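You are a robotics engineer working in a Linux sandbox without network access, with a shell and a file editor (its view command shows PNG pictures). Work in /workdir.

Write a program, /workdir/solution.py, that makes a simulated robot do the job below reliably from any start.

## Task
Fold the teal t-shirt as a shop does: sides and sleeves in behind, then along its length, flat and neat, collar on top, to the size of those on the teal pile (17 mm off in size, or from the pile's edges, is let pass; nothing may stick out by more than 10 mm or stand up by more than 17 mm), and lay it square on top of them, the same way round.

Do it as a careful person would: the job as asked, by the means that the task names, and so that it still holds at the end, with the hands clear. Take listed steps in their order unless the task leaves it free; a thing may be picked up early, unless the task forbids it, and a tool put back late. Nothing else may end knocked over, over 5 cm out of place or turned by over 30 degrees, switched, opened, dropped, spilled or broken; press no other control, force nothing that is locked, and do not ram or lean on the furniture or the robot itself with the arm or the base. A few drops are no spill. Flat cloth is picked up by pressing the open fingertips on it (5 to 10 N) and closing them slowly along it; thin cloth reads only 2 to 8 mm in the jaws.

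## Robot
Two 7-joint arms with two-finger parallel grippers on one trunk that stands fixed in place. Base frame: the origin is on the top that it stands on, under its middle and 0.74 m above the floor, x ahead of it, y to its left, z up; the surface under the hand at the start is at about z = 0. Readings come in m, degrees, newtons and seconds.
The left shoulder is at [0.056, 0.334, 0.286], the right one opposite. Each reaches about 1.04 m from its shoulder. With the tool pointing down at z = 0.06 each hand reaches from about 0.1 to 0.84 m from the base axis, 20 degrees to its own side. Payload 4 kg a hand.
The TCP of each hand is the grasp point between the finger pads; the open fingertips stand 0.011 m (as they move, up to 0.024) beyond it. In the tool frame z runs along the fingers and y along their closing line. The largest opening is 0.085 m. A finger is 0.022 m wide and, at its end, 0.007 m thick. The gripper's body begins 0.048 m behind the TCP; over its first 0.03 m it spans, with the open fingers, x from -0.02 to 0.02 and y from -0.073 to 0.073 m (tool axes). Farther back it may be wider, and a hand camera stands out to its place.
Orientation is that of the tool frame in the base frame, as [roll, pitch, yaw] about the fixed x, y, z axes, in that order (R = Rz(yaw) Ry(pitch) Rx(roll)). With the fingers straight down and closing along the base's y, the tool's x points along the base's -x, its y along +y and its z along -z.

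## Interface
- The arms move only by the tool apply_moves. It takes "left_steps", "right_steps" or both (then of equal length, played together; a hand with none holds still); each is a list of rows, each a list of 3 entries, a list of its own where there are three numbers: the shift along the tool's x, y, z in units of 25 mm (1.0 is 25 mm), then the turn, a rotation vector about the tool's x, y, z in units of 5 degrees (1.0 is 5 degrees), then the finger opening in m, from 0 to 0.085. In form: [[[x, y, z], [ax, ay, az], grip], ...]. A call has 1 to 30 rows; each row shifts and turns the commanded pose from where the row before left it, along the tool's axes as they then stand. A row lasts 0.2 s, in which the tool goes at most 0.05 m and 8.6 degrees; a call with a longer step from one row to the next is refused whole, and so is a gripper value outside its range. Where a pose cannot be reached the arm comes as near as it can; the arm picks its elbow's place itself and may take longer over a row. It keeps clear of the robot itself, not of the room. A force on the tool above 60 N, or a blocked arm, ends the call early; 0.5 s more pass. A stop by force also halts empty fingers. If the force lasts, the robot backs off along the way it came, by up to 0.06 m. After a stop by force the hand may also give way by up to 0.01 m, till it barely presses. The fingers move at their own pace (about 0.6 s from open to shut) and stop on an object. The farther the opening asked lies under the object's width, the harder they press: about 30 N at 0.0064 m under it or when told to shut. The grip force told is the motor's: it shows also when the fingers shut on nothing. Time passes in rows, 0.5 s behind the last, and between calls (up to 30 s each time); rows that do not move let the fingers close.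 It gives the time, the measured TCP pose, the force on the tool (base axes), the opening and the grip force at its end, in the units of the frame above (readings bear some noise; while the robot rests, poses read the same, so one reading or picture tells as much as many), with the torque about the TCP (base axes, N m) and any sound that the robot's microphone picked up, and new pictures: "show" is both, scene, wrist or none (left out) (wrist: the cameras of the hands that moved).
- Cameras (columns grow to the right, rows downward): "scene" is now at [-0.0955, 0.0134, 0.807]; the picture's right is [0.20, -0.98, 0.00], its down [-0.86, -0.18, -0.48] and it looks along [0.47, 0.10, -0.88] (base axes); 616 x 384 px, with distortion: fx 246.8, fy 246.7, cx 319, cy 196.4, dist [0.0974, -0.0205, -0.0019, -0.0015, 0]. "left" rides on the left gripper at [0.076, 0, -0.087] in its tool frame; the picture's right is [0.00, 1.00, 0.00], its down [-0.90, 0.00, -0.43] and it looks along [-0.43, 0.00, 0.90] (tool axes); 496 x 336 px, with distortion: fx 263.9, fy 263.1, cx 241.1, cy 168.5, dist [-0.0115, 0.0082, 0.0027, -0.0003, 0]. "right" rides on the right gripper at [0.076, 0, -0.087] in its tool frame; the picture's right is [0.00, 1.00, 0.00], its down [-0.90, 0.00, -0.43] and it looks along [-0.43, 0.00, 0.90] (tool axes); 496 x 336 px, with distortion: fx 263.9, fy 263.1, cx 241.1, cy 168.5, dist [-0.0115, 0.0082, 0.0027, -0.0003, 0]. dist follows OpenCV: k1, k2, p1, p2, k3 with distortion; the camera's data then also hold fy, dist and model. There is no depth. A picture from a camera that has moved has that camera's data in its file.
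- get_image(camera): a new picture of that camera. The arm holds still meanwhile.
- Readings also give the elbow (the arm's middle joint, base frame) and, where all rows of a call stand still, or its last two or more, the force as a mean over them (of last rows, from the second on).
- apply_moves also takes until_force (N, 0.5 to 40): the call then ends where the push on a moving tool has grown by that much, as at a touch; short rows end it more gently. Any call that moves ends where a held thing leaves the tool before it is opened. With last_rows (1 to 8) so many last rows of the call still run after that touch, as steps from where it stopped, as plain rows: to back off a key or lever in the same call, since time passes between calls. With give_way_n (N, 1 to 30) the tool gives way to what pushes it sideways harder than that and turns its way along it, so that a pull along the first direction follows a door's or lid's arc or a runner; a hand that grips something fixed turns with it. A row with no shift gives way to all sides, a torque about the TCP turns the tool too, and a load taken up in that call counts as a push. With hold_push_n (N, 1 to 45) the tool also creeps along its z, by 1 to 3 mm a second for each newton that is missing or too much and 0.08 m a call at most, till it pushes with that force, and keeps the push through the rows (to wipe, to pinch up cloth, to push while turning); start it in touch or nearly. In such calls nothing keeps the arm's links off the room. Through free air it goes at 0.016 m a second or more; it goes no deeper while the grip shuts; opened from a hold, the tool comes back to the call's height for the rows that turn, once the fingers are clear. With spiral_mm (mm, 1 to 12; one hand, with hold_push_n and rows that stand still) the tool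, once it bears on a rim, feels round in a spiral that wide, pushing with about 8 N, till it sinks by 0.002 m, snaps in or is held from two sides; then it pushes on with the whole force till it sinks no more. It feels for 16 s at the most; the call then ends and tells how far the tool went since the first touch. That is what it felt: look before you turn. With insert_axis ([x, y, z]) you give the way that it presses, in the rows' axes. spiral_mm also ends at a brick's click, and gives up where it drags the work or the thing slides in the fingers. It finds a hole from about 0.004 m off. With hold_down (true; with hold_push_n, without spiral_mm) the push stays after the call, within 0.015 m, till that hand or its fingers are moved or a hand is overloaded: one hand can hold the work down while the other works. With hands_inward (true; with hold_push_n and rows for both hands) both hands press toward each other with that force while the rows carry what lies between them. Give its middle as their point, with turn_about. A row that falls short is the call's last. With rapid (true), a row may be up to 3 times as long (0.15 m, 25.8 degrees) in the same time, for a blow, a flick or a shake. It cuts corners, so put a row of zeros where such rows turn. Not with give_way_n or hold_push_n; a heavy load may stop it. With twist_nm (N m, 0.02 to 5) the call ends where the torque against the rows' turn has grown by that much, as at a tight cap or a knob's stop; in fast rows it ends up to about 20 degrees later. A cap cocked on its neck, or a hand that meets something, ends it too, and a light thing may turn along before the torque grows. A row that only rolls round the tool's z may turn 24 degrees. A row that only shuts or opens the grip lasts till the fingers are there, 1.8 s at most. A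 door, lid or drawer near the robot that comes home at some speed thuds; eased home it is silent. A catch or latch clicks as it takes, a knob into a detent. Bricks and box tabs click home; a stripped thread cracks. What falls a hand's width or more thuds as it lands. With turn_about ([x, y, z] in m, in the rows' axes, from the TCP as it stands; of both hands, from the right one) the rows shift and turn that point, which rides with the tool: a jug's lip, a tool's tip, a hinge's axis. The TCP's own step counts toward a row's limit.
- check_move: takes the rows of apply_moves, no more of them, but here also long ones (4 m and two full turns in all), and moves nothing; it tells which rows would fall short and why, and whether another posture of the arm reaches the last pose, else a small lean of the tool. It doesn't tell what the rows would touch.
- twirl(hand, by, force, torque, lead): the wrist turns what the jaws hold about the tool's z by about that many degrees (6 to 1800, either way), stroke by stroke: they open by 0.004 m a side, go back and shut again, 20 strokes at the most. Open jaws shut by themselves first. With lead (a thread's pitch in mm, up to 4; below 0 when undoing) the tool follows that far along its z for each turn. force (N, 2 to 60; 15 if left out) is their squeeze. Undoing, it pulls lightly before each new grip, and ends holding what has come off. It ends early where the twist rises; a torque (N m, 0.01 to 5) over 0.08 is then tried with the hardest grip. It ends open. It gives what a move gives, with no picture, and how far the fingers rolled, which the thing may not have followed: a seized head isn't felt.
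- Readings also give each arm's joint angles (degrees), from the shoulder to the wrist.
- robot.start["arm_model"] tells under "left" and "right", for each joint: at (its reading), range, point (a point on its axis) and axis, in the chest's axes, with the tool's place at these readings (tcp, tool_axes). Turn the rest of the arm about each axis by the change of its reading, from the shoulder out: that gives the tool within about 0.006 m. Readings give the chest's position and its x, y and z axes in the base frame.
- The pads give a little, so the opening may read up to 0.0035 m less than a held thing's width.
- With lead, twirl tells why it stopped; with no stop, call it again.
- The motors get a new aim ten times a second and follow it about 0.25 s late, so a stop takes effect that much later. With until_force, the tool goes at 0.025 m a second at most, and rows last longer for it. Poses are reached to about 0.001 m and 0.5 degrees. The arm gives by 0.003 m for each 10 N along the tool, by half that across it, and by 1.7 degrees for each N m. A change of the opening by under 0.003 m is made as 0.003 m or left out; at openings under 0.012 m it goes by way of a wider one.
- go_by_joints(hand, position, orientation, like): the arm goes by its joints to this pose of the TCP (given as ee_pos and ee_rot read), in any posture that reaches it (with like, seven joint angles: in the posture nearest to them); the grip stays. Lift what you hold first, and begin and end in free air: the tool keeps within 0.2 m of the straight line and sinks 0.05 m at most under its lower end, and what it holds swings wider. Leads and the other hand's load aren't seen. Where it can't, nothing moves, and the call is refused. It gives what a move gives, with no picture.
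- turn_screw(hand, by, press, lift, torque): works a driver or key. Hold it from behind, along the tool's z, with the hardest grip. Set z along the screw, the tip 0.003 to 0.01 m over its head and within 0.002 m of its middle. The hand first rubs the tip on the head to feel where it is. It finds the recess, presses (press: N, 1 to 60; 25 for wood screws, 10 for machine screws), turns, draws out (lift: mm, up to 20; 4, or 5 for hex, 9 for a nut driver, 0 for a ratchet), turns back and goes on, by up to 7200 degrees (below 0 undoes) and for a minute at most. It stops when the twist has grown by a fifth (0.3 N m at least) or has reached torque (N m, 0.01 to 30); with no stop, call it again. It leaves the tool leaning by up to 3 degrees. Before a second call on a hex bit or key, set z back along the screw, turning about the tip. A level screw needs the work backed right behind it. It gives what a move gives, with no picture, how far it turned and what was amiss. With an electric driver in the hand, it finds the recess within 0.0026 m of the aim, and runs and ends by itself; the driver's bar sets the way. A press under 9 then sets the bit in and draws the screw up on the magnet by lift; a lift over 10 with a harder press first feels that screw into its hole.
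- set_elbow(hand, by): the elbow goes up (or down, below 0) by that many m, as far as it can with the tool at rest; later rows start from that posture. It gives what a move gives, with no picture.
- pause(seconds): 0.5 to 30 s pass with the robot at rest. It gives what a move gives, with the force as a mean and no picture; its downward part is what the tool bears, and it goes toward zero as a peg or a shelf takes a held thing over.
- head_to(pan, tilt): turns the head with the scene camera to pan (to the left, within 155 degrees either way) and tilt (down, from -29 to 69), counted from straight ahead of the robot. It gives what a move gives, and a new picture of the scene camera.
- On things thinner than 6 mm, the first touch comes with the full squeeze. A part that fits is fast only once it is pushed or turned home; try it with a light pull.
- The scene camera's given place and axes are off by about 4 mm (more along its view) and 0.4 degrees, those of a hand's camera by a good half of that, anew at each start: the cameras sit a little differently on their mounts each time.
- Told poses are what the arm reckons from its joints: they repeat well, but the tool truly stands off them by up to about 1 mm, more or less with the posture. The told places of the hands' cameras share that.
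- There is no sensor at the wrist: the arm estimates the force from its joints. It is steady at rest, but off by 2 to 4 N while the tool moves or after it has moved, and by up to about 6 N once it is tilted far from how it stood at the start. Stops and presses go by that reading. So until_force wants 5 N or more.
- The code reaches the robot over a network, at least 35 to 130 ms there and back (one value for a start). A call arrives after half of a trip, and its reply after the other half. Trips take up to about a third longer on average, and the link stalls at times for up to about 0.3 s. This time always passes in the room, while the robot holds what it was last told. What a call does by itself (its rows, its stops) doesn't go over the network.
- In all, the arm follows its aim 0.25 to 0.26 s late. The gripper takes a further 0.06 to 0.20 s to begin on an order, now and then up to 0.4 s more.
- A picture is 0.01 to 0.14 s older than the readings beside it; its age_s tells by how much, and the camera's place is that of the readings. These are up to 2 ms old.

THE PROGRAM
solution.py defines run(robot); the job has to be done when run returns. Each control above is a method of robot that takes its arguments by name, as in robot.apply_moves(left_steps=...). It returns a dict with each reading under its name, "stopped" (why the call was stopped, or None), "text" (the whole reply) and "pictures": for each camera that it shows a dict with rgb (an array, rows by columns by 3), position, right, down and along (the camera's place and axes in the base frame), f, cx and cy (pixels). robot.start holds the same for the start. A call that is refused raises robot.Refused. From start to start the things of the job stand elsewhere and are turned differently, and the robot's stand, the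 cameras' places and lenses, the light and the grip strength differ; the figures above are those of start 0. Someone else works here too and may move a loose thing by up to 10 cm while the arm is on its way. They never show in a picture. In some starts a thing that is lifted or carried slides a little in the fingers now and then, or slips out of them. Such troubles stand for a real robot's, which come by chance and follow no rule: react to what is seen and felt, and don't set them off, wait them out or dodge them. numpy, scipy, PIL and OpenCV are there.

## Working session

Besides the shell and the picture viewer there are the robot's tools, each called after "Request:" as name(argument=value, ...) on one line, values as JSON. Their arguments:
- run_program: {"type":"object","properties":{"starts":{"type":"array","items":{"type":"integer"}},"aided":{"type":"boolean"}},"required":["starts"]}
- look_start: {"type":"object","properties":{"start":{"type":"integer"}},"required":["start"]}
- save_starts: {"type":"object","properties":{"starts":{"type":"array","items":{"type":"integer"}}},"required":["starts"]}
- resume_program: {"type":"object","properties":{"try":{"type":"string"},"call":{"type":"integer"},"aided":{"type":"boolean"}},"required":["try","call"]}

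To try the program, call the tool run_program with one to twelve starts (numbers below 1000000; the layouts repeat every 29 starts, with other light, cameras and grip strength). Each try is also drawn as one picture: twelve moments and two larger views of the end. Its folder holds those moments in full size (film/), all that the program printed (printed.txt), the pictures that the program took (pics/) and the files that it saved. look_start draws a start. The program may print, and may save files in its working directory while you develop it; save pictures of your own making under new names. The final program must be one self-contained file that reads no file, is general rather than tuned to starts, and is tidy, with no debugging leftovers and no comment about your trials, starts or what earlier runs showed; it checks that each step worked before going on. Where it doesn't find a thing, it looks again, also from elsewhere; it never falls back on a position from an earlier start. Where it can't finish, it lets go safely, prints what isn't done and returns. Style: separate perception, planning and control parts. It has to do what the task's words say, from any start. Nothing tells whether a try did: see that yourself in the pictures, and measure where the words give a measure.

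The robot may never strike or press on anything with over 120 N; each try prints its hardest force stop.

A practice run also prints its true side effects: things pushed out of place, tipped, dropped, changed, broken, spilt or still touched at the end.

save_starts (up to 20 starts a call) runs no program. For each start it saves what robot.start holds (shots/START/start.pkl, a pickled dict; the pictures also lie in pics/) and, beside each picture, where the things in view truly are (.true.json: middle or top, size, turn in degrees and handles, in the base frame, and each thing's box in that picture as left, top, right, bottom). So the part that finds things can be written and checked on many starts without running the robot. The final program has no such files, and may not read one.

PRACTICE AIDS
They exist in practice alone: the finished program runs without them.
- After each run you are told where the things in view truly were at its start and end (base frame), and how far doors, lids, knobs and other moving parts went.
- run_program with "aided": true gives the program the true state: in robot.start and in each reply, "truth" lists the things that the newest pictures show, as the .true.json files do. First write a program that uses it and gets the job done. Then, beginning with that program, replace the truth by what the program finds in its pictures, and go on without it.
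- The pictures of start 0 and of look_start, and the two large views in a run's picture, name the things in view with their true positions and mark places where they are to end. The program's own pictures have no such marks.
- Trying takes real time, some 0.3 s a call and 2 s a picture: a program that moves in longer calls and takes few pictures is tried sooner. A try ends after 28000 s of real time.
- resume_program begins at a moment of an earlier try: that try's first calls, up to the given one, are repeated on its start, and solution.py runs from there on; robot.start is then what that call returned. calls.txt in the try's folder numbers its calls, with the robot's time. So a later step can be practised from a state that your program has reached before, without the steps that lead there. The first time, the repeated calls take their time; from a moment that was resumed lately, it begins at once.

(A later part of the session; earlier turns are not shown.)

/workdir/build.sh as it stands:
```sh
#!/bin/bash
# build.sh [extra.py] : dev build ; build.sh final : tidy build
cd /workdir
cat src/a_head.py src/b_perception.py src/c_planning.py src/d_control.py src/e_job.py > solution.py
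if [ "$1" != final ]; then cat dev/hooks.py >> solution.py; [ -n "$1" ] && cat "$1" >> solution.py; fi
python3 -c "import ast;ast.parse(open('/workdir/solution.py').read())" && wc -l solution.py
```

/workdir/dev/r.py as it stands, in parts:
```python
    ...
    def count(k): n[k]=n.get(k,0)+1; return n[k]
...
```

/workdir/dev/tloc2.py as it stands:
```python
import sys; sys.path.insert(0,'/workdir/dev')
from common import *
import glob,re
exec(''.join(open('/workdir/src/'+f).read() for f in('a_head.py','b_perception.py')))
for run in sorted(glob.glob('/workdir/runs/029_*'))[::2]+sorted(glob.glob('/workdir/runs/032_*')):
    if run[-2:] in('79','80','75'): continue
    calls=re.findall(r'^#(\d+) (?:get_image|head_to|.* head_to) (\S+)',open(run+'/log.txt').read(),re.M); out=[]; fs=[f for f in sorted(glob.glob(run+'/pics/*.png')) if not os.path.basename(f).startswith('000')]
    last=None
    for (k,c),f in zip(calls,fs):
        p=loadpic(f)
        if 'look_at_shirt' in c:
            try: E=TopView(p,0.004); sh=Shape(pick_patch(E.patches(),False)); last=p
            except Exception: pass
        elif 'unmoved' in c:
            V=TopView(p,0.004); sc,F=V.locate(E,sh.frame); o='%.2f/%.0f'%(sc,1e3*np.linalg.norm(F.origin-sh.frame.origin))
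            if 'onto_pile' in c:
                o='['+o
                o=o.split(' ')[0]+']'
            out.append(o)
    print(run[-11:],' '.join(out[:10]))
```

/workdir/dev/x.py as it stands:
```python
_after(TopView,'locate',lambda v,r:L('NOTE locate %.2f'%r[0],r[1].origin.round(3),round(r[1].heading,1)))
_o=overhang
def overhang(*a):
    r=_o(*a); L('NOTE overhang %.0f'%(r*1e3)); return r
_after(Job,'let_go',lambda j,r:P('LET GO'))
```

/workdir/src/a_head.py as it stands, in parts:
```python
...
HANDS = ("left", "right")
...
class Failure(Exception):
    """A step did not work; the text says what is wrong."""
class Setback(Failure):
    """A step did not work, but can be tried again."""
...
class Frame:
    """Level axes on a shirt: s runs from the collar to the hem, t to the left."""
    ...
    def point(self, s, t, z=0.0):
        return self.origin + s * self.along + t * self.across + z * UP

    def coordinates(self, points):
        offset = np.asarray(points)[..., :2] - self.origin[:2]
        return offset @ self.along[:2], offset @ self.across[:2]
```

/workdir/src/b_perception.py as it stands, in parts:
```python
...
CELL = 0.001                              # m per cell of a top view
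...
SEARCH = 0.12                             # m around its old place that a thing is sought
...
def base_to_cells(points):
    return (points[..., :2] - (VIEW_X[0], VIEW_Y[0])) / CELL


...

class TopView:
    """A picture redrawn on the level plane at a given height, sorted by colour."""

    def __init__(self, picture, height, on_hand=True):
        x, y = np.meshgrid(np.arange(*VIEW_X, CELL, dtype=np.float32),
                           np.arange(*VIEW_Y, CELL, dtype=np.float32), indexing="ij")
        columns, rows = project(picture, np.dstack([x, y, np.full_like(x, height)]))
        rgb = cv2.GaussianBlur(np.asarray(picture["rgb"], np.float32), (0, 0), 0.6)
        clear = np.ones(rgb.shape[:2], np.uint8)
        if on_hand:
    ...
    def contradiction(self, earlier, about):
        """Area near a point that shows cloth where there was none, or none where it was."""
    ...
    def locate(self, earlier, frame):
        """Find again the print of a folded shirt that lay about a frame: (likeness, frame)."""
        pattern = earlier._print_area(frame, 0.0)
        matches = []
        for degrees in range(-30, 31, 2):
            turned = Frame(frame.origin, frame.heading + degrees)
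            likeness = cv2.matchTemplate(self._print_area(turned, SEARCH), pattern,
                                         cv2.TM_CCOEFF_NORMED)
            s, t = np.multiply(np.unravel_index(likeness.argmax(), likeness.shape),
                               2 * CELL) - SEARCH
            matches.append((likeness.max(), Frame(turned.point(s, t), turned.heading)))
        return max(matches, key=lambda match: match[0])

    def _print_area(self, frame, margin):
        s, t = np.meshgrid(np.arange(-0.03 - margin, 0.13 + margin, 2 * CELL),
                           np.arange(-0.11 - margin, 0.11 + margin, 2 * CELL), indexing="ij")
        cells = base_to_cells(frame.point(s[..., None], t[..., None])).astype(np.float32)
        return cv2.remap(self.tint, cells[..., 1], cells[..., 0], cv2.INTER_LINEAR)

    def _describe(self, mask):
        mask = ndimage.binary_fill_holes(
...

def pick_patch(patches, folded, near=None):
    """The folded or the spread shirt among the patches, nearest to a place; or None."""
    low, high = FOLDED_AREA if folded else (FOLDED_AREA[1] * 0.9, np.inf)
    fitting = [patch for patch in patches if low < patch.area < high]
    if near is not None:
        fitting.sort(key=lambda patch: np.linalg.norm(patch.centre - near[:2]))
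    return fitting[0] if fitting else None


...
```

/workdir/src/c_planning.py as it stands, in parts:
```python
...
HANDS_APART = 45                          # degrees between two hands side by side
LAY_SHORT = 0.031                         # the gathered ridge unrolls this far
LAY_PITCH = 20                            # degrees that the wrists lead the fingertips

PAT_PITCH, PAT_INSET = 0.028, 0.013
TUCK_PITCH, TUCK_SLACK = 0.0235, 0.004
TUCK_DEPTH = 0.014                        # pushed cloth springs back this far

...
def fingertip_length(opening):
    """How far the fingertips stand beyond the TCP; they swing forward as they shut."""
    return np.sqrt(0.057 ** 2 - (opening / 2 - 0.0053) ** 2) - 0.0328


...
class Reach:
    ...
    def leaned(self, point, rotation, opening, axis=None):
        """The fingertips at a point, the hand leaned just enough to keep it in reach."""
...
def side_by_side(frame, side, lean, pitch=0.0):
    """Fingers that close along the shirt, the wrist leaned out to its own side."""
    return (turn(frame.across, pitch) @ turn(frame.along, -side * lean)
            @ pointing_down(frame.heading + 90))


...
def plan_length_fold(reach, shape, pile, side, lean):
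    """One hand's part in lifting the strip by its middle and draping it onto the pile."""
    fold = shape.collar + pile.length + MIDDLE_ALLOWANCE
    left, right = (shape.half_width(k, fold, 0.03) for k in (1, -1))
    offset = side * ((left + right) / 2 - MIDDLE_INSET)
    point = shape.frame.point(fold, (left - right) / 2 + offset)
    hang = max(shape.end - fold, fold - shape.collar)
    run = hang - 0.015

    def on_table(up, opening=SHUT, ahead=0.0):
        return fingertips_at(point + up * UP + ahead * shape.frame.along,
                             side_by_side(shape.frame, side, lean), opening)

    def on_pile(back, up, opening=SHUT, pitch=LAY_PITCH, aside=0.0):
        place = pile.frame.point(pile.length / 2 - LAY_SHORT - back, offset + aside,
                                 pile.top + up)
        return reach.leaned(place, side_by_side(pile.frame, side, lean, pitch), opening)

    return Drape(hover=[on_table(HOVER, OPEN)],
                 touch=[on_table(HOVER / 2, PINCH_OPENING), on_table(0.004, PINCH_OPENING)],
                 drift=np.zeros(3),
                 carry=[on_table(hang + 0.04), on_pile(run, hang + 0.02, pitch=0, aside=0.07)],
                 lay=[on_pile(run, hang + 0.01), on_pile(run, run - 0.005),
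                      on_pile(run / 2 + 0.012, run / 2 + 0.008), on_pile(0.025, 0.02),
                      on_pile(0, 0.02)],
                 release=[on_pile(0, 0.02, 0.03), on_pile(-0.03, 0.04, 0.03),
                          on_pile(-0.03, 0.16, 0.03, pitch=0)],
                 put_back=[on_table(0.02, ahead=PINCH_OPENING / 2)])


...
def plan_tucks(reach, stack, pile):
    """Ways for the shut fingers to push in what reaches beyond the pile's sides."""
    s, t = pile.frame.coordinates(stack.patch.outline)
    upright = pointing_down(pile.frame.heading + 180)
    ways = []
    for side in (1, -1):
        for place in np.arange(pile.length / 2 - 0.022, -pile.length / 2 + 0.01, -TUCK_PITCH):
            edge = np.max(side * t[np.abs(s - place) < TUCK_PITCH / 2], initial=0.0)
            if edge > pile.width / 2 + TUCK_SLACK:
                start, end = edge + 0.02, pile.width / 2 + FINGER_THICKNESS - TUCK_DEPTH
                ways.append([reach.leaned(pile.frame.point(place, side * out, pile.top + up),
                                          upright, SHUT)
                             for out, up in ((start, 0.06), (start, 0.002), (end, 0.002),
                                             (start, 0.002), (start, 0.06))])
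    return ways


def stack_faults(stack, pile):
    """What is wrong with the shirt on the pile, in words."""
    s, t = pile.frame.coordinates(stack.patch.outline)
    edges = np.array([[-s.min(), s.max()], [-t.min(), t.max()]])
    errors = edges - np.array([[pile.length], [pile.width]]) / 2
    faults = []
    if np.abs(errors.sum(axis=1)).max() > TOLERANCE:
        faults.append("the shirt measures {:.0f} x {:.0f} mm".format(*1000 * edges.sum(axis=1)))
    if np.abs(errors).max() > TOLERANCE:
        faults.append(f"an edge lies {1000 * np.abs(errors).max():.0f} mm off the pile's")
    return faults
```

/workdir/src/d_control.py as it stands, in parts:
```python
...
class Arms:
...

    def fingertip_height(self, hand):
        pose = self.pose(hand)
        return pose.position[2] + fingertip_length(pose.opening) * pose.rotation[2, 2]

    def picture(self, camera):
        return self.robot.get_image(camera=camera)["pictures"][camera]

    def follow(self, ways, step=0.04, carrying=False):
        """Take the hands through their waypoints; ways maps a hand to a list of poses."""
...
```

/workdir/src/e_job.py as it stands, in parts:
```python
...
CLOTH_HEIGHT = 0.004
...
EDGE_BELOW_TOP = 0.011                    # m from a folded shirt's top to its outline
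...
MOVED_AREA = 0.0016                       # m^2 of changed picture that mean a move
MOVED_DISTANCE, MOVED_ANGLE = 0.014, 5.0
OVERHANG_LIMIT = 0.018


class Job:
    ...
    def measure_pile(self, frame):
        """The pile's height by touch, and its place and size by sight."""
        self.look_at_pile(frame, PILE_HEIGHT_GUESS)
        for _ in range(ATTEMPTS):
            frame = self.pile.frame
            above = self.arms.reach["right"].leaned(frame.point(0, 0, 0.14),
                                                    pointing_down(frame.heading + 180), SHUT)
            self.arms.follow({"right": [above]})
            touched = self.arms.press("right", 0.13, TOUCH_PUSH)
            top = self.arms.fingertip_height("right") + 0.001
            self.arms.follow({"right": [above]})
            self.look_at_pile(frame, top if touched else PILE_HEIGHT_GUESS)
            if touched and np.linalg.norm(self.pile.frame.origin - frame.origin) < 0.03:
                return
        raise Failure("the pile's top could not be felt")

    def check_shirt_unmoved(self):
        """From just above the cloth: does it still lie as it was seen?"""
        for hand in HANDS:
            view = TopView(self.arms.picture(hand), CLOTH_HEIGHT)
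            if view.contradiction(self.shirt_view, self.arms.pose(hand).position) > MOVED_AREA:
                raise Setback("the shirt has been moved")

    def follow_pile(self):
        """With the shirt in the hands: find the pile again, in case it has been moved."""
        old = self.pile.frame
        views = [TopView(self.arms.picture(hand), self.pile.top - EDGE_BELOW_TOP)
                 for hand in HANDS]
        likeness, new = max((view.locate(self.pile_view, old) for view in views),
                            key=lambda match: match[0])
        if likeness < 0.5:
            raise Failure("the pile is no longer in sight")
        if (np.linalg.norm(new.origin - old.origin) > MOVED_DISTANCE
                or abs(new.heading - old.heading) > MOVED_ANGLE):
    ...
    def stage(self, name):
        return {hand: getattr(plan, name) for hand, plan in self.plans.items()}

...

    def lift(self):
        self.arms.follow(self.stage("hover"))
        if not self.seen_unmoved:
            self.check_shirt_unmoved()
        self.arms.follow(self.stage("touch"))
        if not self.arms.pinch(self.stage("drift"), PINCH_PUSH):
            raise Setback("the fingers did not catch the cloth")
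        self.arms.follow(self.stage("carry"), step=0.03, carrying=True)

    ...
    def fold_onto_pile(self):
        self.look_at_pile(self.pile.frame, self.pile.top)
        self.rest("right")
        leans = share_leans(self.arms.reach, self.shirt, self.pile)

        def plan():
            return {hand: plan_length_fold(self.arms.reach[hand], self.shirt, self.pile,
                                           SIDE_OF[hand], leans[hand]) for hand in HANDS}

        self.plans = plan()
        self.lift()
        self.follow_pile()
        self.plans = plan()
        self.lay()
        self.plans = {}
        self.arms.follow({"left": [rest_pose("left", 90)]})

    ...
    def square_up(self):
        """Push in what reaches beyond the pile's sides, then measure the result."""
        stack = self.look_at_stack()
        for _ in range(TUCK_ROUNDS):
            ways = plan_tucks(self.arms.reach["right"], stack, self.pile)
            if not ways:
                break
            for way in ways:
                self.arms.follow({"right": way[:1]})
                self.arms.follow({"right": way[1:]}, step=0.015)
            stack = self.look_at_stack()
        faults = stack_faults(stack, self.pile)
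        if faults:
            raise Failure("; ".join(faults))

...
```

```bash
cd /workdir && for d in runs/029_* runs/032_*; do echo "$(basename $d) $(grep -h '^SHIRT' $d/log.txt | tail -1 | cut -d' ' -f7-11) | $(grep -h '^PILE' $d/log.txt | tail -1 | sed 's/.*\]//')"; grep -hE "^STACK|^  top" $d/log.txt | cut -d'|' -f1 | sed -n '1,2p;$p' | tr '\n' ' '; grep -hE "^STACK" $d/log.txt | tail -1 | cut -d'|' -f1; done; cat dev/tru.py
```

```text
029_start59 col -123 len 435 L |  0.6 0.222 x 0.184 top 0.041
STACK s -115..111 t -94..93 disc -0 2 dh 0.7    top 79 corners [(-105, -53), (-83, 24), (-24, 47), (-48, 48)]   top 71 corners [(-103, -53), (-91, 26), (-22, 47), (-46, 49)] STACK s -116..112 t -95..91 disc 7 3 dh 0.6 
029_start60 col -119 len 432 L |  1.1 0.223 x 0.184 top 0.041
STACK s -117..111 t -95..91 disc -8 -3 dh 0.7    top 81 corners [(-102, -59), (-77, 22), (-34, 32), (-45, 41)]   top 71 corners [(-102, -58), (-90, 23), (-31, 34), (-41, 50)] STACK s -120..112 t -96..91 disc -1 -2 dh 1.1 
029_start61 col -114 len 423 L |  -0.1 0.222 x 0.183 top 0.040
029_start63 col -119 len 432 L |  -20.4 0.223 x 0.184 top 0.042
STACK s -114..110 t -95..86 disc -3 -3 dh 1.8    top 78 corners [(-103, -49), (-85, 22), (-36, 55), (-34, 50)]   top 70 corners [(-102, -46), (-88, 22), (-38, 56), (-34, 52)] STACK s -114..111 t -94..87 disc 2 -2 dh 1.7 
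029_start64 col -117 len 434 L |  3.6 0.224 x 0.186 top 0.041
STACK s -122..111 t -91..93 disc -2 -1 dh 0.0    top 87 corners [(-105, -46), (-82, 34), (-33, 32), (-37, 48)]   top 73 corners [(-106, -45), (-84, 35), (-35, 34), (-37, 52)] STACK s -118..112 t -90..101 disc 3 5 dh -1.5 
029_start66 col -125 len 436 L |  11.0 0.223 x 0.185 top 0.042
STACK s -114..111 t -93..93 disc 0 -2 dh -0.7    top 80 corners [(-105, -48), (-90, 33), (-40, 37), (-42, 47)]   top 73 corners [(-102, -47), (-92, 35), (-40, 38), (-41, 50)] STACK s -113..112 t -93..95 disc 6 -0 dh -0.7 
029_start68 col -113 len 430 L |  18.7 0.222 x 0.185 top 0.041
STACK s -115..111 t -109..95 disc -9 2 dh 2.4    top 80 corners [(-92, -54), (-71, 14), (-47, 13), (-67, 23)]   top 72 corners [(-94, -55), (-76, 12), (-47, 13), (-67, 23)] STACK s -114..111 t -108..94 disc -6 3 dh 3.6 
029_start69 col -122 len 429 L |  16.4 0.219 x 0.181 top 0.042
029_start70 col -121 len 439 L |  10.4 0.224 x 0.186 top 0.041
STACK s -116..111 t -108..97 disc -1 5 dh 2.6    top 78 corners [(-77, -46), (-87, 48), (-35, -22), (-58, 18)]   top 71 corners [(-74, -44), (-90, 53), (-40, -23), (-58, 21)] STACK s -118..113 t -108..100 disc 6 8 dh 4.2 
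029_start71 col -118 len 436 L |  15.1 0.223 x 0.186 top 0.042
STACK s -128..111 t -89..92 disc -4 -1 dh -1.9    top 83 corners [(-116, -50), (-98, 29), (-24, 33), (-39, 48)]   top 70 corners [(-112, -53), (-98, 29), (-22, 32), (-40, 51)] STACK s -116..112 t -94..93 disc 0 0 dh -1.1 
029_start72 col -125 len 437 L |  -11.9 0.224 x 0.185 top 0.042
STACK s -125..111 t -100..88 disc -2 -10 dh 2.4    top 84 corners [(-110, -55), (-93, 69), (-21, 52), (-44, 40)]   top 73 corners [(-111, -54), (-93, 71), (-22, 53), (-45, 41)] STACK s -122..111 t -104..89 disc 0 -11 dh 2.1 
029_start85 col -116 len 435 L |  3.3 0.226 x 0.188 top 0.041
STACK s -118..112 t -88..101 disc -3 0 dh -3.6    top 88 corners [(-93, -35), (-71, 25), (-8, 20), (-37, 67)]   top 72 corners [(-95, -28), (-78, 31), (-9, 24), (-35, 71)] STACK s -116..114 t -86..102 disc 3 6 dh -3.7 
032_start61 col -120 len 436 L |  0.1 0.227 x 0.188 top 0.042
STACK s -116..112 t -94..104 disc -2 0 dh -3.5    top 78 corners [(95, 84), (-98, 105), (-115, -77), (96, -90)]   top 75 corners [(114, -80), (103, 87), (-105, 84), (-106, -80)] STACK s -111..123 t -94..94 disc 8 -0 dh 0.7 
032_start69 col -121 len 438 L |  16.6 0.226 x 0.188 top 0.042
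STACK s -115..111 t -96..98 disc 3 2 dh 0.1    top 82 corners [(96, -78), (98, 87), (-105, 88), (-92, -91)]   top 74 corners [(102, -77), (105, 93), (-105, 77), (-91, -94)] STACK s -115..114 t -95..96 disc 9 2 dh 1.0 
032_start74 col -119 len 436 L |  13.2 0.226 x 0.189 top 0.042
STACK s -130..109 t -93..100 disc -44 -5 dh -2.0    top 83 corners [(104, -79), (96, 83), (-146, 84), (-143, -75)]   top 74 corners [(101, -80), (99, 88), (-141, 89), (-146, -69)] STACK s -122..110 t -89..96 disc -45 -2 dh 0.2 
032_start75 col -124 len 433 L |  -3.5 0.227 x 0.189 top 0.041
STACK s -112..112 t -94..104 disc -2 -1 dh -1.8    top 83 corners [(97, 89), (-95, 100), (-111, -82), (96, -85)]   top 76 corners [(103, 91), (-107, 83), (-104, -89), (103, -87)] STACK s -113..118 t -96..95 disc 3 2 dh 0.9 
032_start76 col -134 len 387 L |  -11.9 0.229 x 0.190 top 0.041
STACK s -116..128 t -98..102 disc 5 -5 dh -2.5    top 90 corners [(113, 75), (-90, 101), (-90, -99), (121, -73)]   top 73 corners [(122, 72), (-95, 81), (-94, -87), (117, -83)] STACK s -117..134 t -95..90 disc 6 -5 dh -1.7 
032_start79 col -135 len 444 L |  -2.6 0.227 x 0.189 top 0.042
032_start80 col -120 len 435 L |  -14.4 0.229 x 0.190 top 0.042
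032_start81 col -121 len 433 L |  -0.4 0.226 x 0.188 top 0.042
STACK s -115..110 t -102..100 disc 3 7 dh 2.0    top 75 corners [(99, -81), (104, 86), (-102, 99), (-93, -101)]   top 71 corners [(101, -83), (107, 87), (-107, 92), (-103, -80)] STACK s -113..116 t -93..95 disc 8 7 dh 1.1 
032_start82 col -121 len 438 L |  8.4 0.227 x 0.189 top 0.041
STACK s -116..111 t -94..97 disc 3 -11 dh -2.0    top 88 corners [(101, -79), (96, 78), (-98, 84), (-108, -90)]   top 76 corners [(103, -76), (101, 81), (-95, 91), (-108, -87)] STACK s -115..113 t -91..97 disc 7 -5 dh -1.0 
032_start83 col -124 len 439 L |  10.6 0.227 x 0.189 top 0.042
STACK s -113..113 t -94..101 disc 5 -5 dh -2.4    top 78 corners [(103, -83), (102, 81), (-98, 96), (-112, -80)]   top 72 corners [(106, -83), (111, 85), (-101, 86), (-93, -91)] STACK s -112..118 t -94..94 disc 10 -2 dh 1.1 
import sys; sys.path.insert(0,'/workdir/dev')
from stages import truth_pile
import glob,re,os,ast
exec(open('/workdir/src/a_head.py').read())
for rn in sys.argv[1:]:
  A=[]
  for run in sorted(glob.glob(f'/workdir/runs/{rn}_*'),key=lambda r:int(r.split('start')[-1])):
    lg=open(run+'/log.txt').read()
    if lg.count('\nSTACK')<2: continue
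    t=ast.literal_eval(re.findall(r'TRUE (.*)',lg)[-1]); pl,sh=truth_pile(run); F=Frame(pl['centre'],pl['yaw']-90)
    c=np.array(F.coordinates(t['corners'])).T*1e3; n=np.array(F.coordinates(t['neck']))*1e3; m=np.array(F.coordinates(t['centre']))*1e3
    h=np.array(F.coordinates(t['own_corners'][:2]))[0]*1e3; v=re.search(r'VARY (.*)',lg)
    A.append([*c.ravel(),*n,*m,*h,t['top_z']*1e3])
    print(rn,run.split('start')[-1],'corners',' '.join('(%4.0f %4.0f)'%tuple(x) for x in c),'neck %4.0f %3.0f mid %2.0f %2.0f hem %4.0f %4.0f top %.0f'%(*n,*m,*h,t['top_z']*1e3),v.group(1) if v else '')
  print('mean',np.mean(A,0).round().astype(int).tolist()); print('sd',np.std(A,0).round().astype(int).tolist())
```

```bash
cd /workdir && python3 dev/tru.py 032; grep TRUE runs/032_start83/log.txt | tail -1; cat runs/032_start83/printed.txt | tail -20; ls runs/032_start83; cat dev/prof.py; sed -n 1,60p dev/stages.py
```

```text
032 61 corners ( 120  -80) ( 109   88) (-100   84) (-101  -81) neck -101  -4 mid 13  0 hem  -67  -76 top 75 
032 69 corners ( 103  -79) ( 105   93) (-105   75) ( -90  -97) neck -106  -2 mid  7  3 hem -101  -77 top 74 
032 74 corners ( 105  -82) ( 102   87) (-139   87) (-143  -72) neck -127  -8 mid -10  1 hem  -45  -33 top 74 
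032 75 corners ( 105   93) (-106   83) (-102  -90) ( 106  -87) neck -109   7 mid  9  3 hem  -75  -66 top 76 
032 76 corners ( 122   73) ( -96   81) ( -94  -87) ( 118  -83) neck -106  -3 mid 23 -3 hem  -27  -33 top 73 
032 81 corners ( 103  -87) ( 110   84) (-104   90) (-102  -83) neck -108   3 mid  7  0 hem  -79  -85 top 71 
032 82 corners ( 106  -73) ( 103   85) ( -95   93) (-106  -86) neck -108  -7 mid  5  5 hem -101  -77 top 76 
032 83 corners ( 112  -82) ( 115   87) ( -98   86) ( -88  -92) neck -102  -6 mid 12  4 hem  -79  -64 top 72 
mean [110, -40, 55, 86, -105, 42, -51, -85, -108, -2, 8, 2, -72, -64, 74]
sd [7, 71, 90, 3, 14, 76, 95, 7, 8, 5, 9, 3, 24, 19, 2]
     TRUE {'name': 'teal t-shirt', 'centre': [0.45, -0.358, 0.053], 'corners': [[0.563, -0.425, 0.053], [0.537, -0.258, 0.05], [0.328, -0.296, 0.057], [0.368, -0.47, 0.041]], 'top_z': 0.072, 'own_corners': [[0.368, -0.416, 0.062], [0.368, -0.332, 0.051], [0.409, -0.368, 0.059], [0.394, -0.321, 0.064]], 'lies_open': 0.28, 'neck': [0.34, -0.388, 0.043]}
STACK s -113..113 t -94..101 disc 5 -5 dh -2.4 | disc [449, -367] hd 8.2 col -118 len 224 L 102 101 94 83 R 88 86 82 72
  top 78 corners [(103, -83), (102, 81), (-98, 96), (-112, -80)]
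STACK s -111..118 t -93..104 disc 11 -1 dh -1.6 | disc [454, -362] hd 9.0 col -123 len 229 L 102 102 96 86 R 91 91 85 77
  top 71 corners [(106, -83), (111, 85), (-96, 100), (-93, -91)]
STACK s -112..118 t -94..94 disc 10 -2 dh 1.1 | disc [454, -362] hd 11.7 col -121 len 227 L 93 95 94 84 R 89 89 86 77
  top 72 corners [(106, -83), (111, 85), (-101, 86), (-93, -91)]
The shirt lies folded on the pile.
calls.txt
film
film.png
log.txt
pics
printed.txt
solution.py
state.pkl
import sys; sys.path.insert(0,'/workdir/dev')
from stages import truth_pile, loadpic
import glob,re,os
exec(''.join(open('/workdir/src/'+f).read() for f in('a_head.py','b_perception.py')))
rows=[]
for rn in sys.argv[1:]:
  for run in sorted(glob.glob(f'/workdir/runs/{rn}_*'),key=lambda r:int(r.split('start')[-1])):
    pl,sh=truth_pile(run); F=Frame(pl['centre'],pl['yaw']-90)
    f=sorted(glob.glob(run+'/pics/*_right.png'))[-1]
    p=loadpic(f); pa=pick_patch(TopView(p,0.056).patches(),True,near=F.origin)
    if pa is None or len(pa.hidden): print(os.path.basename(run),'none'); continue
    s,t=F.coordinates(pa.outline); ss=[-0.085,-0.06,-0.03,0,0.03,0.06,0.085]
    Lp=np.array([t[(abs(s-x)<0.008)].max() for x in ss])*1e3; Rp=np.array([-t[(abs(s-x)<0.008)].min() for x in ss])*1e3
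    far=[s[abs(t-x)<0.008].max()*1e3 for x in(0.06,0,-0.06)]; near=[-s[abs(t-x)<0.012].min()*1e3 for x in(0.055,-0.055)]
    mid=(Lp-Rp)/2; k=np.polyfit(ss,mid/1e3,1)
    tx=open(run+'/printed.txt').read(); m=re.search(r'VARY (.*)',tx); tp=re.findall(r'top (\d+) corners',tx)
    rows.append([*Lp,*Rp,*far,*near,np.degrees(k[0]),k[1]*1e3])
    print('%-14s'%os.path.basename(run),'L',' '.join('%3.0f'%x for x in Lp),'R',' '.join('%3.0f'%x for x in Rp),'far',' '.join('%3.0f'%x for x in far),'near',' '.join('%3.0f'%x for x in near),'yaw %4.1f off %3.0f'%(np.degrees(k[0]),k[1]*1e3),'top',tp[-1] if tp else '-',m.group(1) if m else '')
r=np.array(rows); print('mean',r.mean(0).round(0).astype(int).tolist()); print('sd  ',r.std(0).round(1).tolist())
import sys; sys.path.insert(0,'/workdir/dev')
from common import *
import glob,re,ast
def truth_pile(run):
    l=int(run.split('start')[-1])%29
    th=json.load(open(f'/workdir/shots/{l}/pics/000_scene.true.json'))['things']
    return max([x for x in th if x['name'].startswith('folded')],key=lambda x:x['centre'][2]),[x for x in th if x['name']=='teal t-shirt'][0]
if __name__=='__main__':
  rows=[]
  for run in sorted(glob.glob(f'/workdir/runs/{sys.argv[1]}_*'),key=lambda r:int(r.split('start')[-1])):
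    if len(sys.argv)>2 and run.split('start')[-1] not in sys.argv[2:]: continue
    pl,sh=truth_pile(run)
    fs=[f for f in sorted(glob.glob(run+'/pics/*.png')) if not os.path.basename(f).startswith('000') and 'scene' not in f]
    r=[]
    for f in fs[3:]:
        p=loadpic(f); c=sh['centre']
        if p['position'][1]<pl['centre'][1]+0.12: im=cv2.resize(pileview(p,pl['centre'],pl['yaw'],0.058),(330,330),interpolation=cv2.INTER_AREA)
        else: im=topview(p,c[0]-0.25,c[0]+0.28,c[1]-0.17,c[1]+0.17,res=0.53/330,grid=False)[:330]
        r.append(im)
    r=np.hstack(r) if r else np.zeros((330,10,3),np.uint8); r=r.copy(); cv2.putText(r,run.split('/')[-1],(3,14),0,0.5,(255,255,0),1); rows.append(r)
  if len(rows)>3:
    W=max(r.shape[1] for r in rows); rows=[np.pad(r,((0,0),(0,W-r.shape[1]),(0,0))) for r in rows]
    if len(rows)%2: rows.append(rows[0]*0)
    rows=[np.hstack(rows[i:i+2]) for i in range(0,len(rows),2)]
  W=max(r.shape[1] for r in rows)
  save('/workdir/viz/a.png',np.vstack([np.pad(r,((0,0),(0,W-r.shape[1]),(0,0))) for r in rows]))
```

```bash
cd /workdir && python3 -c "
import json
th=json.load(open('shots/0/pics/000_scene.true.json'))
for t in th['things']: print(t)
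print({k:v for k,v in th.items() if k!='things'})
"; python3 dev/prof.py 029 032
```

```text
{'name': 'teal t-shirt', 'centre': [0.376, 0.048, 0.002], 'corners': [[0.608, -0.117, 0.002], [0.607, 0.216, 0.002], [0.26, 0.299, 0.003], [0.262, -0.205, 0.003]], 'top_z': 0.009, 'own_corners': [[0.608, -0.117, 0.002], [0.607, 0.216, 0.002], [0.26, 0.299, 0.003], [0.262, -0.205, 0.003]], 'lies_open': 1.0, 'neck': [0.173, 0.047, 0.002], 'box': [261, 137, 405, 249]}
{'name': 'dye lot cards box', 'centre': [0.615, 0.435, 0.03], 'size': [0.19, 0.13, 0.06], 'yaw': -90.0, 'tilt': 0, 'foot_top_z': [0.0, 0.06], 'box': [226, 103, 282, 143]}
{'name': 'purple shade leaf', 'centre': [0.436, 0.545, 0.016], 'size': [0.16, 0.042, 0.004], 'yaw': -91.0, 'tilt': 0, 'foot_top_z': [0.014, 0.018], 'box': [193, 146, 237, 162]}
{'name': 'orange shade leaf', 'centre': [0.362, 0.545, 0.016], 'size': [0.16, 0.042, 0.004], 'yaw': -89.0, 'tilt': 0, 'foot_top_z': [0.014, 0.018], 'box': [185, 161, 230, 177]}
{'name': 'folded teal t-shirt', 'centre': [0.528, -0.328, 0.031], 'size': [0.189, 0.229, 0.021], 'yaw': 85.0, 'tilt': 0, 'foot_top_z': [0.021, 0.042], 'box': [414, 143, 470, 198]}
{'name': 'leaf rest', 'centre': [0.325, 0.545, 0.007], 'size': [0.13, 0.29, 0.014], 'yaw': -90.0, 'tilt': 0, 'foot_top_z': [0.0, 0.014], 'box': [168, 144, 235, 211]}
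{'name': 'blue shade leaf', 'centre': [0.288, 0.545, 0.016], 'size': [0.16, 0.042, 0.004], 'yaw': -93.0, 'tilt': 0, 'foot_top_z': [0.014, 0.018], 'box': [176, 175, 222, 195]}
{'name': 'folded teal t-shirt', 'centre': [0.518, -0.327, 0.01], 'size': [0.189, 0.229, 0.021], 'yaw': 83.0, 'tilt': 0, 'foot_top_z': [-0.002, 0.022], 'box': [412, 179, 467, 203]}
{'name': 'yellow shade leaf', 'centre': [0.214, 0.545, 0.016], 'size': [0.16, 0.042, 0.004], 'yaw': -88.0, 'tilt': 0, 'foot_top_z': [0.014, 0.018], 'box': [165, 194, 214, 208]}
{'time_s': 0.0}
029_start59    L  87  89  90  89  87  84  82 R  97  98  96  94  90  88  90 far 114 117 113 near 112 110 yaw  0.6 off  -3 top 71 
029_start60    L  88  91  91  89  88  86  84 R  96  95  93  90  86  84  83 far 110 113 109 near 118 114 yaw  1.3 off  -1 top 71 
029_start61 none
029_start63    L  81  84  85  83  82  81  80 R  97  97  96  94  89  86  84 far 112 116 113 near 108 106 yaw  1.9 off  -5 top 70 
029_start64    L 104 102  98  94  92  87  84 R  87  88  89  86  82  82  83 far 110 112 110 near 114 118 yaw -2.4 off   5 top 73 
029_start66    L  92  94  92  88  85  83  82 R  93  94  93  92  89  87  88 far 113 117 113 near 108 107 yaw -0.9 off  -1 top 73 
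029_start68    L  91  92  93  91  87  85  85 R 109 110 108 104  98  91  88 far 114 116 113 near 110 107 yaw  2.6 off  -6 top 72 
029_start69 none
029_start70    L  93  97  97  94  95  94  90 R 103 112 110 105  98  93  87 far 114 117 119 near 113 107 yaw  3.0 off  -3 top 71 
029_start71    L  92  93  92  89  87  84  82 R  94  95  95  92  90  91  88 far 108 111 108 near 117 118 yaw -0.7 off  -2 top 70 
029_start72    L  88  88  91  90  89  85  84 R 102 100  97  94  90  88  86 far 108 111 108 near 113 122 yaw  2.2 off  -3 top 73 
029_start85    L 102 102 101 100  95  90  85 R  77  86  84  85  84  84  85 far 117 117 113 near 109 112 yaw -3.5 off   6 top 72 
032_start61    L  86  88  93  92  90  92  91 R  89  92  91  93  93  90  90 far 119 128 127 near 105 101 yaw  0.7 off  -0 top 75 
032_start69    L  89  93  92  90  90  92  92 R  95  97  96  93  91  90  88 far 110 115 110 near 114 112 yaw  1.5 off  -1 top 74 
032_start74    L  93  90  91  92  92  89  90 R  90  90  89  90  89  88  85 far 110 114 111 near 117 113 yaw  0.2 off   1 top 74 
032_start75    L  87  93  94  94  94  92  91 R  88  96  95  92  90  89  87 far 115 121 115 near 109 108 yaw  1.2 off   1 top 76 
032_start76    L  86  89  89  89  87  84  82 R  88  91  94  94  92  92  91 far 124 133 130 near 114 114 yaw -1.2 off  -3 top 73 
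032_start79    L 100 114 111 108 102 101 102 R  63  74  74  73  72  69  67 far 113 115 110 near  94  85 yaw -1.1 off  17 top - 
032_start80 none
032_start81    L  90  90  91  91  90  88  86 R  90  96  95  93  89  89  89 far 115 118 116 near 109 106 yaw  0.2 off  -1 top 71 
032_start82    L  94  98  98  96  92  90  88 R  86  88  87  84  82  81  81 far 111 115 111 near 111 111 yaw -0.2 off   5 top 76 
032_start83    L  88  92  93  93  93  94  88 R  85  92  92  90  87  85  83 far 122 122 120 near 106 103 yaw  1.1 off   2 top 72 
mean [91, 94, 94, 92, 90, 89, 87, 91, 94, 93, 91, 88, 87, 85, 114, 117, 114, 111, 109, 0, 0]
sd   [5.7, 6.6, 5.5, 5.0, 4.3, 4.8, 5.0, 9.8, 8.1, 7.6, 6.6, 5.6, 5.2, 5.1, 4.2, 5.5, 5.9, 5.3, 7.8, 1.7, 5.1]
```

```bash
cd /workdir && cp -r src src_v3 && python3 - <<'EOF'
import re
def sub(f,a,b):
    s=open(f).read(); assert s.count(a)==1,(f,a,s.count(a)); open(f,'w').write(s.replace(a,b))
B,C,E='src/b_perception.py','src/c_planning.py','src/e_job.py'

sub(B,'''        """Find again the print of a folded shirt that lay about a frame: (likeness, frame)."""
        pattern = earlier._print_area(frame, 0.0)
        matches = []
        for degrees in range(-30, 31, 2):
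            turned = Frame(frame.origin, frame.heading + degrees)
            likeness = cv2.matchTemplate(self._print_area(turned, SEARCH), pattern,
                                         cv2.TM_CCOEFF_NORMED)
''','''        """Find again the print of a folded shirt that lay about a frame: (likeness, frame)."""
        pattern = print_area(earlier.tint, frame, 0.0)
        evenly = np.full_like(pattern, 1 / pattern.size)
        teal = self.teal.astype(np.float32)
        matches = []
        for degrees in range(-30, 31, 2):
            turned = Frame(frame.origin, frame.heading + degrees)
            likeness = cv2.matchTemplate(print_area(self.tint, turned, SEARCH), pattern,
                                         cv2.TM_CCOEFF_NORMED)
            cloth_share = cv2.matchTemplate(print_area(teal, turned, SEARCH), evenly,
                                            cv2.TM_CCORR)
            likeness[cloth_share < 0.15] = 0
''')
sub(B,'''    def _print_area(self, frame, margin):
        s, t = np.meshgrid(np.arange(-0.03 - margin, 0.13 + margin, 2 * CELL),
                           np.arange(-0.11 - margin, 0.11 + margin, 2 * CELL), indexing="ij")
        cells = base_to_cells(frame.point(s[..., None], t[..., None])).astype(np.float32)
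        return cv2.remap(self.tint, cells[..., 1], cells[..., 0], cv2.INTER_LINEAR)

''','')
sub(B,'''class TopView:
''','''def print_area(layer, frame, margin):
    """The part of a top view's layer that holds a folded shirt's print, in the shirt's axes."""
    s, t = np.meshgrid(np.arange(-0.03 - margin, 0.13 + margin, 2 * CELL),
                       np.arange(-0.11 - margin, 0.11 + margin, 2 * CELL), indexing="ij")
    cells = base_to_cells(frame.point(s[..., None], t[..., None])).astype(np.float32)
    return cv2.remap(layer, cells[..., 1], cells[..., 0], cv2.INTER_LINEAR)


class TopView:
''')
sub(B,'''def pick_patch(''','''def find_print(views, earlier, frame):
    """Where the best of several views shows a print that lay about a frame; or None."""
    likeness, found = max((view.locate(earlier, frame) for view in views),
                          key=lambda match: match[0])
    return found if likeness > 0.5 else None


def pick_patch(''')

sub(C,'''LAY_SHORT = 0.031                         # the gathered ridge unrolls this far
''','''LAY_SHORT = 0.034                         # the gathered ridge unrolls this far
LAY_LAG, LAY_SKEW = 0.003, 1.3            # m, degrees that the cloth trails the sideways carry
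''')
sub(C,'TUCK_PITCH, TUCK_SLACK = 0.0235, 0.004','TUCK_PITCH, TUCK_SLACK = 0.0235, 0.005')
sub(C,'TUCK_DEPTH = 0.014 ','TUCK_DEPTH = 0.012 ')
sub(C,'''    run = hang - 0.015
''','''    run = hang - 0.015
    aim = Frame(pile.frame.point(0, -LAY_LAG), pile.frame.heading + LAY_SKEW)
''')
sub(C,'''        place = pile.frame.point(pile.length / 2 - LAY_SHORT - back, offset + aside,
                                 pile.top + up)
        return reach.leaned(place, side_by_side(pile.frame, side, lean, pitch), opening)
''','''        place = aim.point(pile.length / 2 - LAY_SHORT - back, offset + aside, pile.top + up)
        return reach.leaned(place, side_by_side(aim, side, lean, pitch), opening)
''')
sub(C,'''(start, 0.002), (end, 0.002),
                                             (start, 0.002), (start, 0.06))''','''(start, 0.003), (end, 0.003),
                                             (start, 0.003), (start, 0.06))''')
sub(C,'''def stack_faults(stack, pile):
    """What is wrong with the shirt on the pile, in words."""
    s, t = pile.frame.coordinates(stack.patch.outline)
    edges = np.array([[-s.min(), s.max()], [-t.min(), t.max()]])
''','''def stack_faults(stack, shirt, pile):
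    """What is wrong with the shirt on the pile, in words.

    The pile shows around a shirt that is too short, so the collar is placed by the print.
    """
    s, t = pile.frame.coordinates(stack.patch.outline)
    collar = pile.frame.coordinates(stack.frame.point(shirt.collar, 0))[0]
    edges = np.array([[-collar, s.max()], [-t.min(), t.max()]])
''')

sub(E,'''MOVED_DISTANCE, MOVED_ANGLE = 0.014, 5.0
''','''MOVED_DISTANCE, MOVED_ANGLE = 0.014, 5.0
SLID_DISTANCE = 0.02                      # m that the print of the folded strip may seem off
''')
sub(E,'''            top = self.arms.fingertip_height("right") + 0.001
''','''            top = self.arms.touched_height("right")
''')
sub(E,'''    def check_shirt_unmoved(self):
        """From just above the cloth: does it still lie as it was seen?"""
        for hand in HANDS:
            view = TopView(self.arms.picture(hand), CLOTH_HEIGHT)
            if view.contradiction(self.shirt_view, self.arms.pose(hand).position) > MOVED_AREA:
                raise Setback("the shirt has been moved")

    def follow_pile(self):
        """With the shirt in the hands: find the pile again, in case it has been moved."""
        old = self.pile.frame
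        views = [TopView(self.arms.picture(hand), self.pile.top - EDGE_BELOW_TOP)
                 for hand in HANDS]
        likeness, new = max((view.locate(self.pile_view, old) for view in views),
                            key=lambda match: match[0])
        if likeness < 0.5:
            raise Failure("the pile is no longer in sight")
''','''    def hand_views(self, level):
        return [TopView(self.arms.picture(hand), level) for hand in HANDS]

    def check_shirt_unmoved(self, by_print):
        """From just above the cloth: does it still lie as it was seen?

        A strip that slid along its length shows the same edges; only its print tells.
        """
        views = self.hand_views(CLOTH_HEIGHT)
        for hand, view in zip(HANDS, views):
            if view.contradiction(self.shirt_view, self.arms.pose(hand).position) > MOVED_AREA:
                raise Setback("the shirt has been moved")
        if by_print:
            old = self.shirt.frame
            new = find_print(views, self.shirt_view, old)
            if new is None or np.linalg.norm(new.origin - old.origin) > SLID_DISTANCE:
                raise Setback("the shirt has been moved")

    def follow_pile(self):
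        """With the shirt in the hands: find the pile again, in case it has been moved."""
        old = self.pile.frame
        new = find_print(self.hand_views(self.pile.top - EDGE_BELOW_TOP), self.pile_view, old)
        if new is None:
            raise Failure("the pile is no longer in sight")
''')
sub(E,'''    def lift(self):
        self.arms.follow(self.stage("hover"))
        if not self.seen_unmoved:
            self.check_shirt_unmoved()
''','''    def lift(self, print_in_sight=False):
        self.arms.follow(self.stage("hover"))
        if not self.seen_unmoved:
            self.check_shirt_unmoved(print_in_sight)
''')
sub(E,'''        self.plans = plan()
        self.lift()
''','''        self.plans = plan()
        self.lift(print_in_sight=True)
''')
sub(E,'stack_faults(stack, self.pile)','stack_faults(stack, self.shirt, self.pile)')
sub('src/d_control.py','''    def fingertip_height(self, hand):
        pose = self.pose(hand)
        return pose.position[2] + fingertip_length(pose.opening) * pose.rotation[2, 2]
''','''    def touched_height(self, hand):
        """Height of the soft thing that the fingertips press on, as it stands unloaded."""
        pose = self.pose(hand)
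        dent = 0.001 + 0.0004 * max(self.reading[hand + "_ft_force"][2], 0.0)
        return pose.position[2] + fingertip_length(pose.opening) * pose.rotation[2, 2] + dent
''')
EOF
for d in runs/032_* runs/029_*; do grep -A1 "measure_pile/press" $d/log.txt | tail -1 | cut -c1-75; grep ^PILE $d/log.txt | tail -1 | sed 's/.*top/   top/'; done | paste - -
```

```text
     r p=[0.5171, -0.4115, 0.0645] F=[-0.2, -0.1, -0.4] gap=0.0 j=[-45, 56,	   top 0.042
     r p=[0.4269, -0.4338, 0.0651] F=[-1.8, -2.8, 2.0] gap=0.0 j=[-57, 53, 	   top 0.042
     r p=[0.3602, -0.4406, 0.0647] F=[-0.6, 0.6, 1.1] gap=0.0 j=[-64, 49, -	   top 0.042
     r p=[0.4933, -0.367, 0.064] F=[-0.8, -0.3, 1.1] gap=0.0 j=[-40, 52, -5	   top 0.041
     r p=[0.3877, -0.3974, 0.0635] F=[1.8, 0.0, 1.3] gap=0.0 j=[-50, 43, -5	   top 0.041
     r p=[0.4867, -0.3874, 0.0652] F=[0.7, 0.3, -1.3] gap=0.0 j=[-43, 52, -	   top 0.042
     r p=[0.4875, -0.3651, 0.0646] F=[-0.4, 0.7, -0.2] gap=0.0 j=[-39, 50, 	   top 0.042
     r p=[0.4095, -0.3282, 0.0654] F=[0.0, 1.7, -1.6] gap=0.0 j=[-39, 45, -	   top 0.042
     r p=[0.4526, -0.3979, 0.0641] F=[1.2, -0.3, -0.9] gap=0.0 j=[-49, 52, 	   top 0.041
     r p=[0.4434, -0.363, 0.0645] F=[0.6, -0.6, 0.5] gap=0.0 j=[-44, 50, -6	   top 0.042
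     r p=[0.3818, -0.3541, 0.0644] F=[0.9, 0.0, 0.4] gap=0.0 j=[-45, 43, -5	   top 0.041
     r p=[0.5014, -0.3362, 0.064] F=[-1.0, -0.4, 0.5] gap=0.0 j=[-36, 53, -	   top 0.041
     r p=[0.5176, -0.4117, 0.0631] F=[0.3, -0.2, 0.4] gap=0.0 j=[-45, 56, -	   top 0.040
     r p=[0.4729, -0.3849, 0.0648] F=[0.8, 1.0, 2.2] gap=0.0 j=[-42, 48, -5	   top 0.042
     r p=[0.3799, -0.3731, 0.0643] F=[1.0, -1.3, 0.4] gap=0.0 j=[-49, 44, -	   top 0.041
     r p=[0.5035, -0.2407, 0.0653] F=[-0.4, -0.6, 2.0] gap=0.0 j=[-23, 54, 	   top 0.042
     r p=[0.469, -0.4296, 0.0635] F=[-0.3, 0.7, -0.4] gap=0.0 j=[-52, 55, -	   top 0.041
     r p=[0.4266, -0.4337, 0.0653] F=[-1.8, -2.7, 2.1] gap=0.0 j=[-57, 53, 	   top 0.042
     r p=[0.4122, -0.3789, 0.0636] F=[0.8, 0.9, 1.1] gap=0.0 j=[-49, 48, -6	   top 0.041
     r p=[0.3514, -0.3758, 0.0647] F=[1.0, -0.8, 0.7] gap=0.0 j=[-53, 44, -	   top 0.042
     r p=[0.5076, -0.3492, 0.0649] F=[0.0, -0.7, 1.9] gap=0.0 j=[-36, 51, -	   top 0.042
     r p=[0.2866, -0.3534, 0.0637] F=[0.5, 0.5, 1.0] gap=0.0 j=[-48, 34, -5	   top 0.041
```

```bash
cd /workdir && for d in runs/02[0-9]_* runs/03*; do grep -A1 "measure_pile/press" $d/log.txt 2>/dev/null | tail -1 | sed 's/ *r p=\[[^,]*, [^,]*, \([0-9.]*\)\] F=\[[^,]*, [^,]*, \([-0-9.]*\)\].*/\1 \2/'; done | sort | awk 'NR<8{print} {a[NR]=$0} END{print "..."; print a[NR-1]; print a[NR], NR}'; ./build.sh dev/x.py; python3 -m pyflakes solution.py 2>&1 | head
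```

```text
0.0605 7.2
0.0622 3.6
0.0631 0.4
0.0632 0.3
0.0635 -0.4
0.0635 1.3
0.0636 1.1
...
0.0653 2.1
0.0654 -1.6 32
1008 solution.py
python3.13: No module named pyflakes
```

```bash
cd /workdir && timeout 550 python3 dev/tloc2.py
```

```text
029_start59 0.69/153 0.50/2 0.50/4 0.58/154 [0.86/3] [0.86/3]
029_start61 0.65/158 0.52/2 0.51/6 0.53/151 0.53/4 0.53/157 0.51/6 0.54/151 0.52/4 0.53/151
029_start64 0.65/157 0.43/2 0.46/6 0.52/148 [0.76/6] [0.86/7]
029_start68 0.66/153 0.54/4 0.66/8 0.59/149 [0.85/4] [0.88/4]
029_start70 0.70/154 0.57/0 0.64/6 0.58/156 [0.88/4] [0.90/4]
029_start72 0.66/150 0.53/2 0.51/4 0.49/150 [0.84/13] [0.90/7]
032_start61 0.64/159 0.48/2 0.46/8 0.51/151 [0.82/8] [0.84/2]
032_start69 0.65/154 0.40/0 0.47/4 0.58/149 [0.83/4] [0.86/8]
032_start74 0.68/142 0.66/157 0.47/2 0.62/4 0.50/152 [0.87/6] [0.92/7]
032_start76 0.66/161 0.56/2 0.63/6 0.50/163 [0.89/6] [0.91/7] [0.90/4] [0.89/6]
032_start81 0.68/154 0.49/3 0.59/2 0.56/156 [0.88/0] [0.89/8]
032_start82 0.67/154 0.50/0 0.61/3 0.47/150 [0.85/9] [0.90/4]
032_start83 0.66/155 0.49/2 0.51/0 0.53/152 [0.86/6] [0.89/2]
```

```bash
cd /workdir && for d in runs/029_* runs/032_*; do echo $(basename $d) $(grep -h "NOTE locate" $d/log.txt | cut -c12-) $(grep ^PILE $d/log.txt | tail -1 | cut -c1-38); done
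```

```text
029_start59 0.97 [ 0.386 -0.354 0. ] 0.6 0.97 [ 0.386 -0.354 0. ] 0.6 PILE [ 0.3836 -0.3541 0. ] 0.6 0.2
029_start60 0.97 [ 0.51 -0.342 0. ] 1.1 0.97 [ 0.508 -0.334 0. ] 1.1 PILE [ 0.5017 -0.3357 0. ] 1.1 0.2
029_start61 PILE [ 0.517 -0.4105 0. ] -0.1 0.
029_start63 0.96 [ 0.473 -0.39 0. ] -20.4 0.95 [ 0.472 -0.383 0. ] -20.4 PILE [ 0.4735 -0.3833 0. ] -20.4 0
029_start64 0.96 [ 0.385 -0.376 0. ] 5.6 0.95 [ 0.391 -0.372 0. ] 3.6 PILE [ 0.383 -0.3727 0. ] 3.6 0.2
029_start66 0.97 [ 0.51 -0.24 0. ] 11.0 0.96 [ 0.506 -0.241 0. ] 11.0 PILE [ 0.5056 -0.2393 0. ] 11.0 0.
029_start68 0.95 [ 0.476 -0.428 0. ] 18.7 0.96 [ 0.474 -0.429 0. ] 20.7 PILE [ 0.4694 -0.4285 0. ] 18.7 0.
029_start69 PILE [ 0.4287 -0.4335 0. ] 16.4 0.
029_start70 0.98 [ 0.417 -0.376 0. ] 10.4 0.97 [ 0.414 -0.379 0. ] 10.4 PILE [ 0.4135 -0.3769 0. ] 10.4 0.
029_start71 0.97 [ 0.365 -0.379 0. ] 15.1 0.97 [ 0.359 -0.374 0. ] 15.1 PILE [ 0.354 -0.3779 0. ] 15.1 0.
029_start72 0.97 [ 0.52 -0.354 0. ] -11.9 0.95 [ 0.515 -0.349 0. ] -9.9 PILE [ 0.5087 -0.3479 0. ] -11.9 0
029_start85 0.96 [ 0.291 -0.358 0. ] 5.3 0.54 [ 0.292 -0.358 0. ] 3.3 PILE [ 0.2883 -0.354 0. ] 3.3 0.2
032_start61 0.97 [ 0.525 -0.417 0. ] 2.1 0.97 [ 0.518 -0.415 0. ] 0.1 PILE [ 0.5165 -0.4109 0. ] 0.1 0.2
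032_start69 0.97 [ 0.432 -0.434 0. ] 16.6 0.96 [ 0.429 -0.431 0. ] 18.6 PILE [ 0.4279 -0.4335 0. ] 16.6 0.
032_start74 0.96 [ 0.366 -0.443 0. ] 13.2 0.83 [ 0.369 -0.44 0. ] 13.2 PILE [ 0.403 -0.4009 0. ] 13.2 0.
032_start75 0.98 [ 0.499 -0.368 0. ] -3.5 0.97 [ 0.499 -0.366 0. ] -3.5 PILE [ 0.4953 -0.3673 0. ] -3.5 0.
032_start76 0.98 [ 0.396 -0.397 0. ] -11.9 0.98 [ 0.396 -0.395 0. ] -11.9 PILE [ 0.3902 -0.396 0. ] -11.9 0
032_start79 PILE [ 0.4889 -0.3885 0. ] -2.6 0.
032_start80 PILE [ 0.488 -0.3624 0. ] -14.4 0
032_start81 0.97 [ 0.41 -0.324 0. ] -0.4 0.97 [ 0.408 -0.328 0. ] -0.4 PILE [ 0.4104 -0.3281 0. ] -0.4 0.
032_start82 0.97 [ 0.456 -0.403 0. ] 10.4 0.96 [ 0.456 -0.399 0. ] 10.4 PILE [ 0.4512 -0.3974 0. ] 8.4 0.2
032_start83 0.98 [ 0.446 -0.366 0. ] 10.6 0.97 [ 0.446 -0.364 0. ] 10.6 PILE [ 0.4434 -0.3624 0. ] 10.6 0.
```

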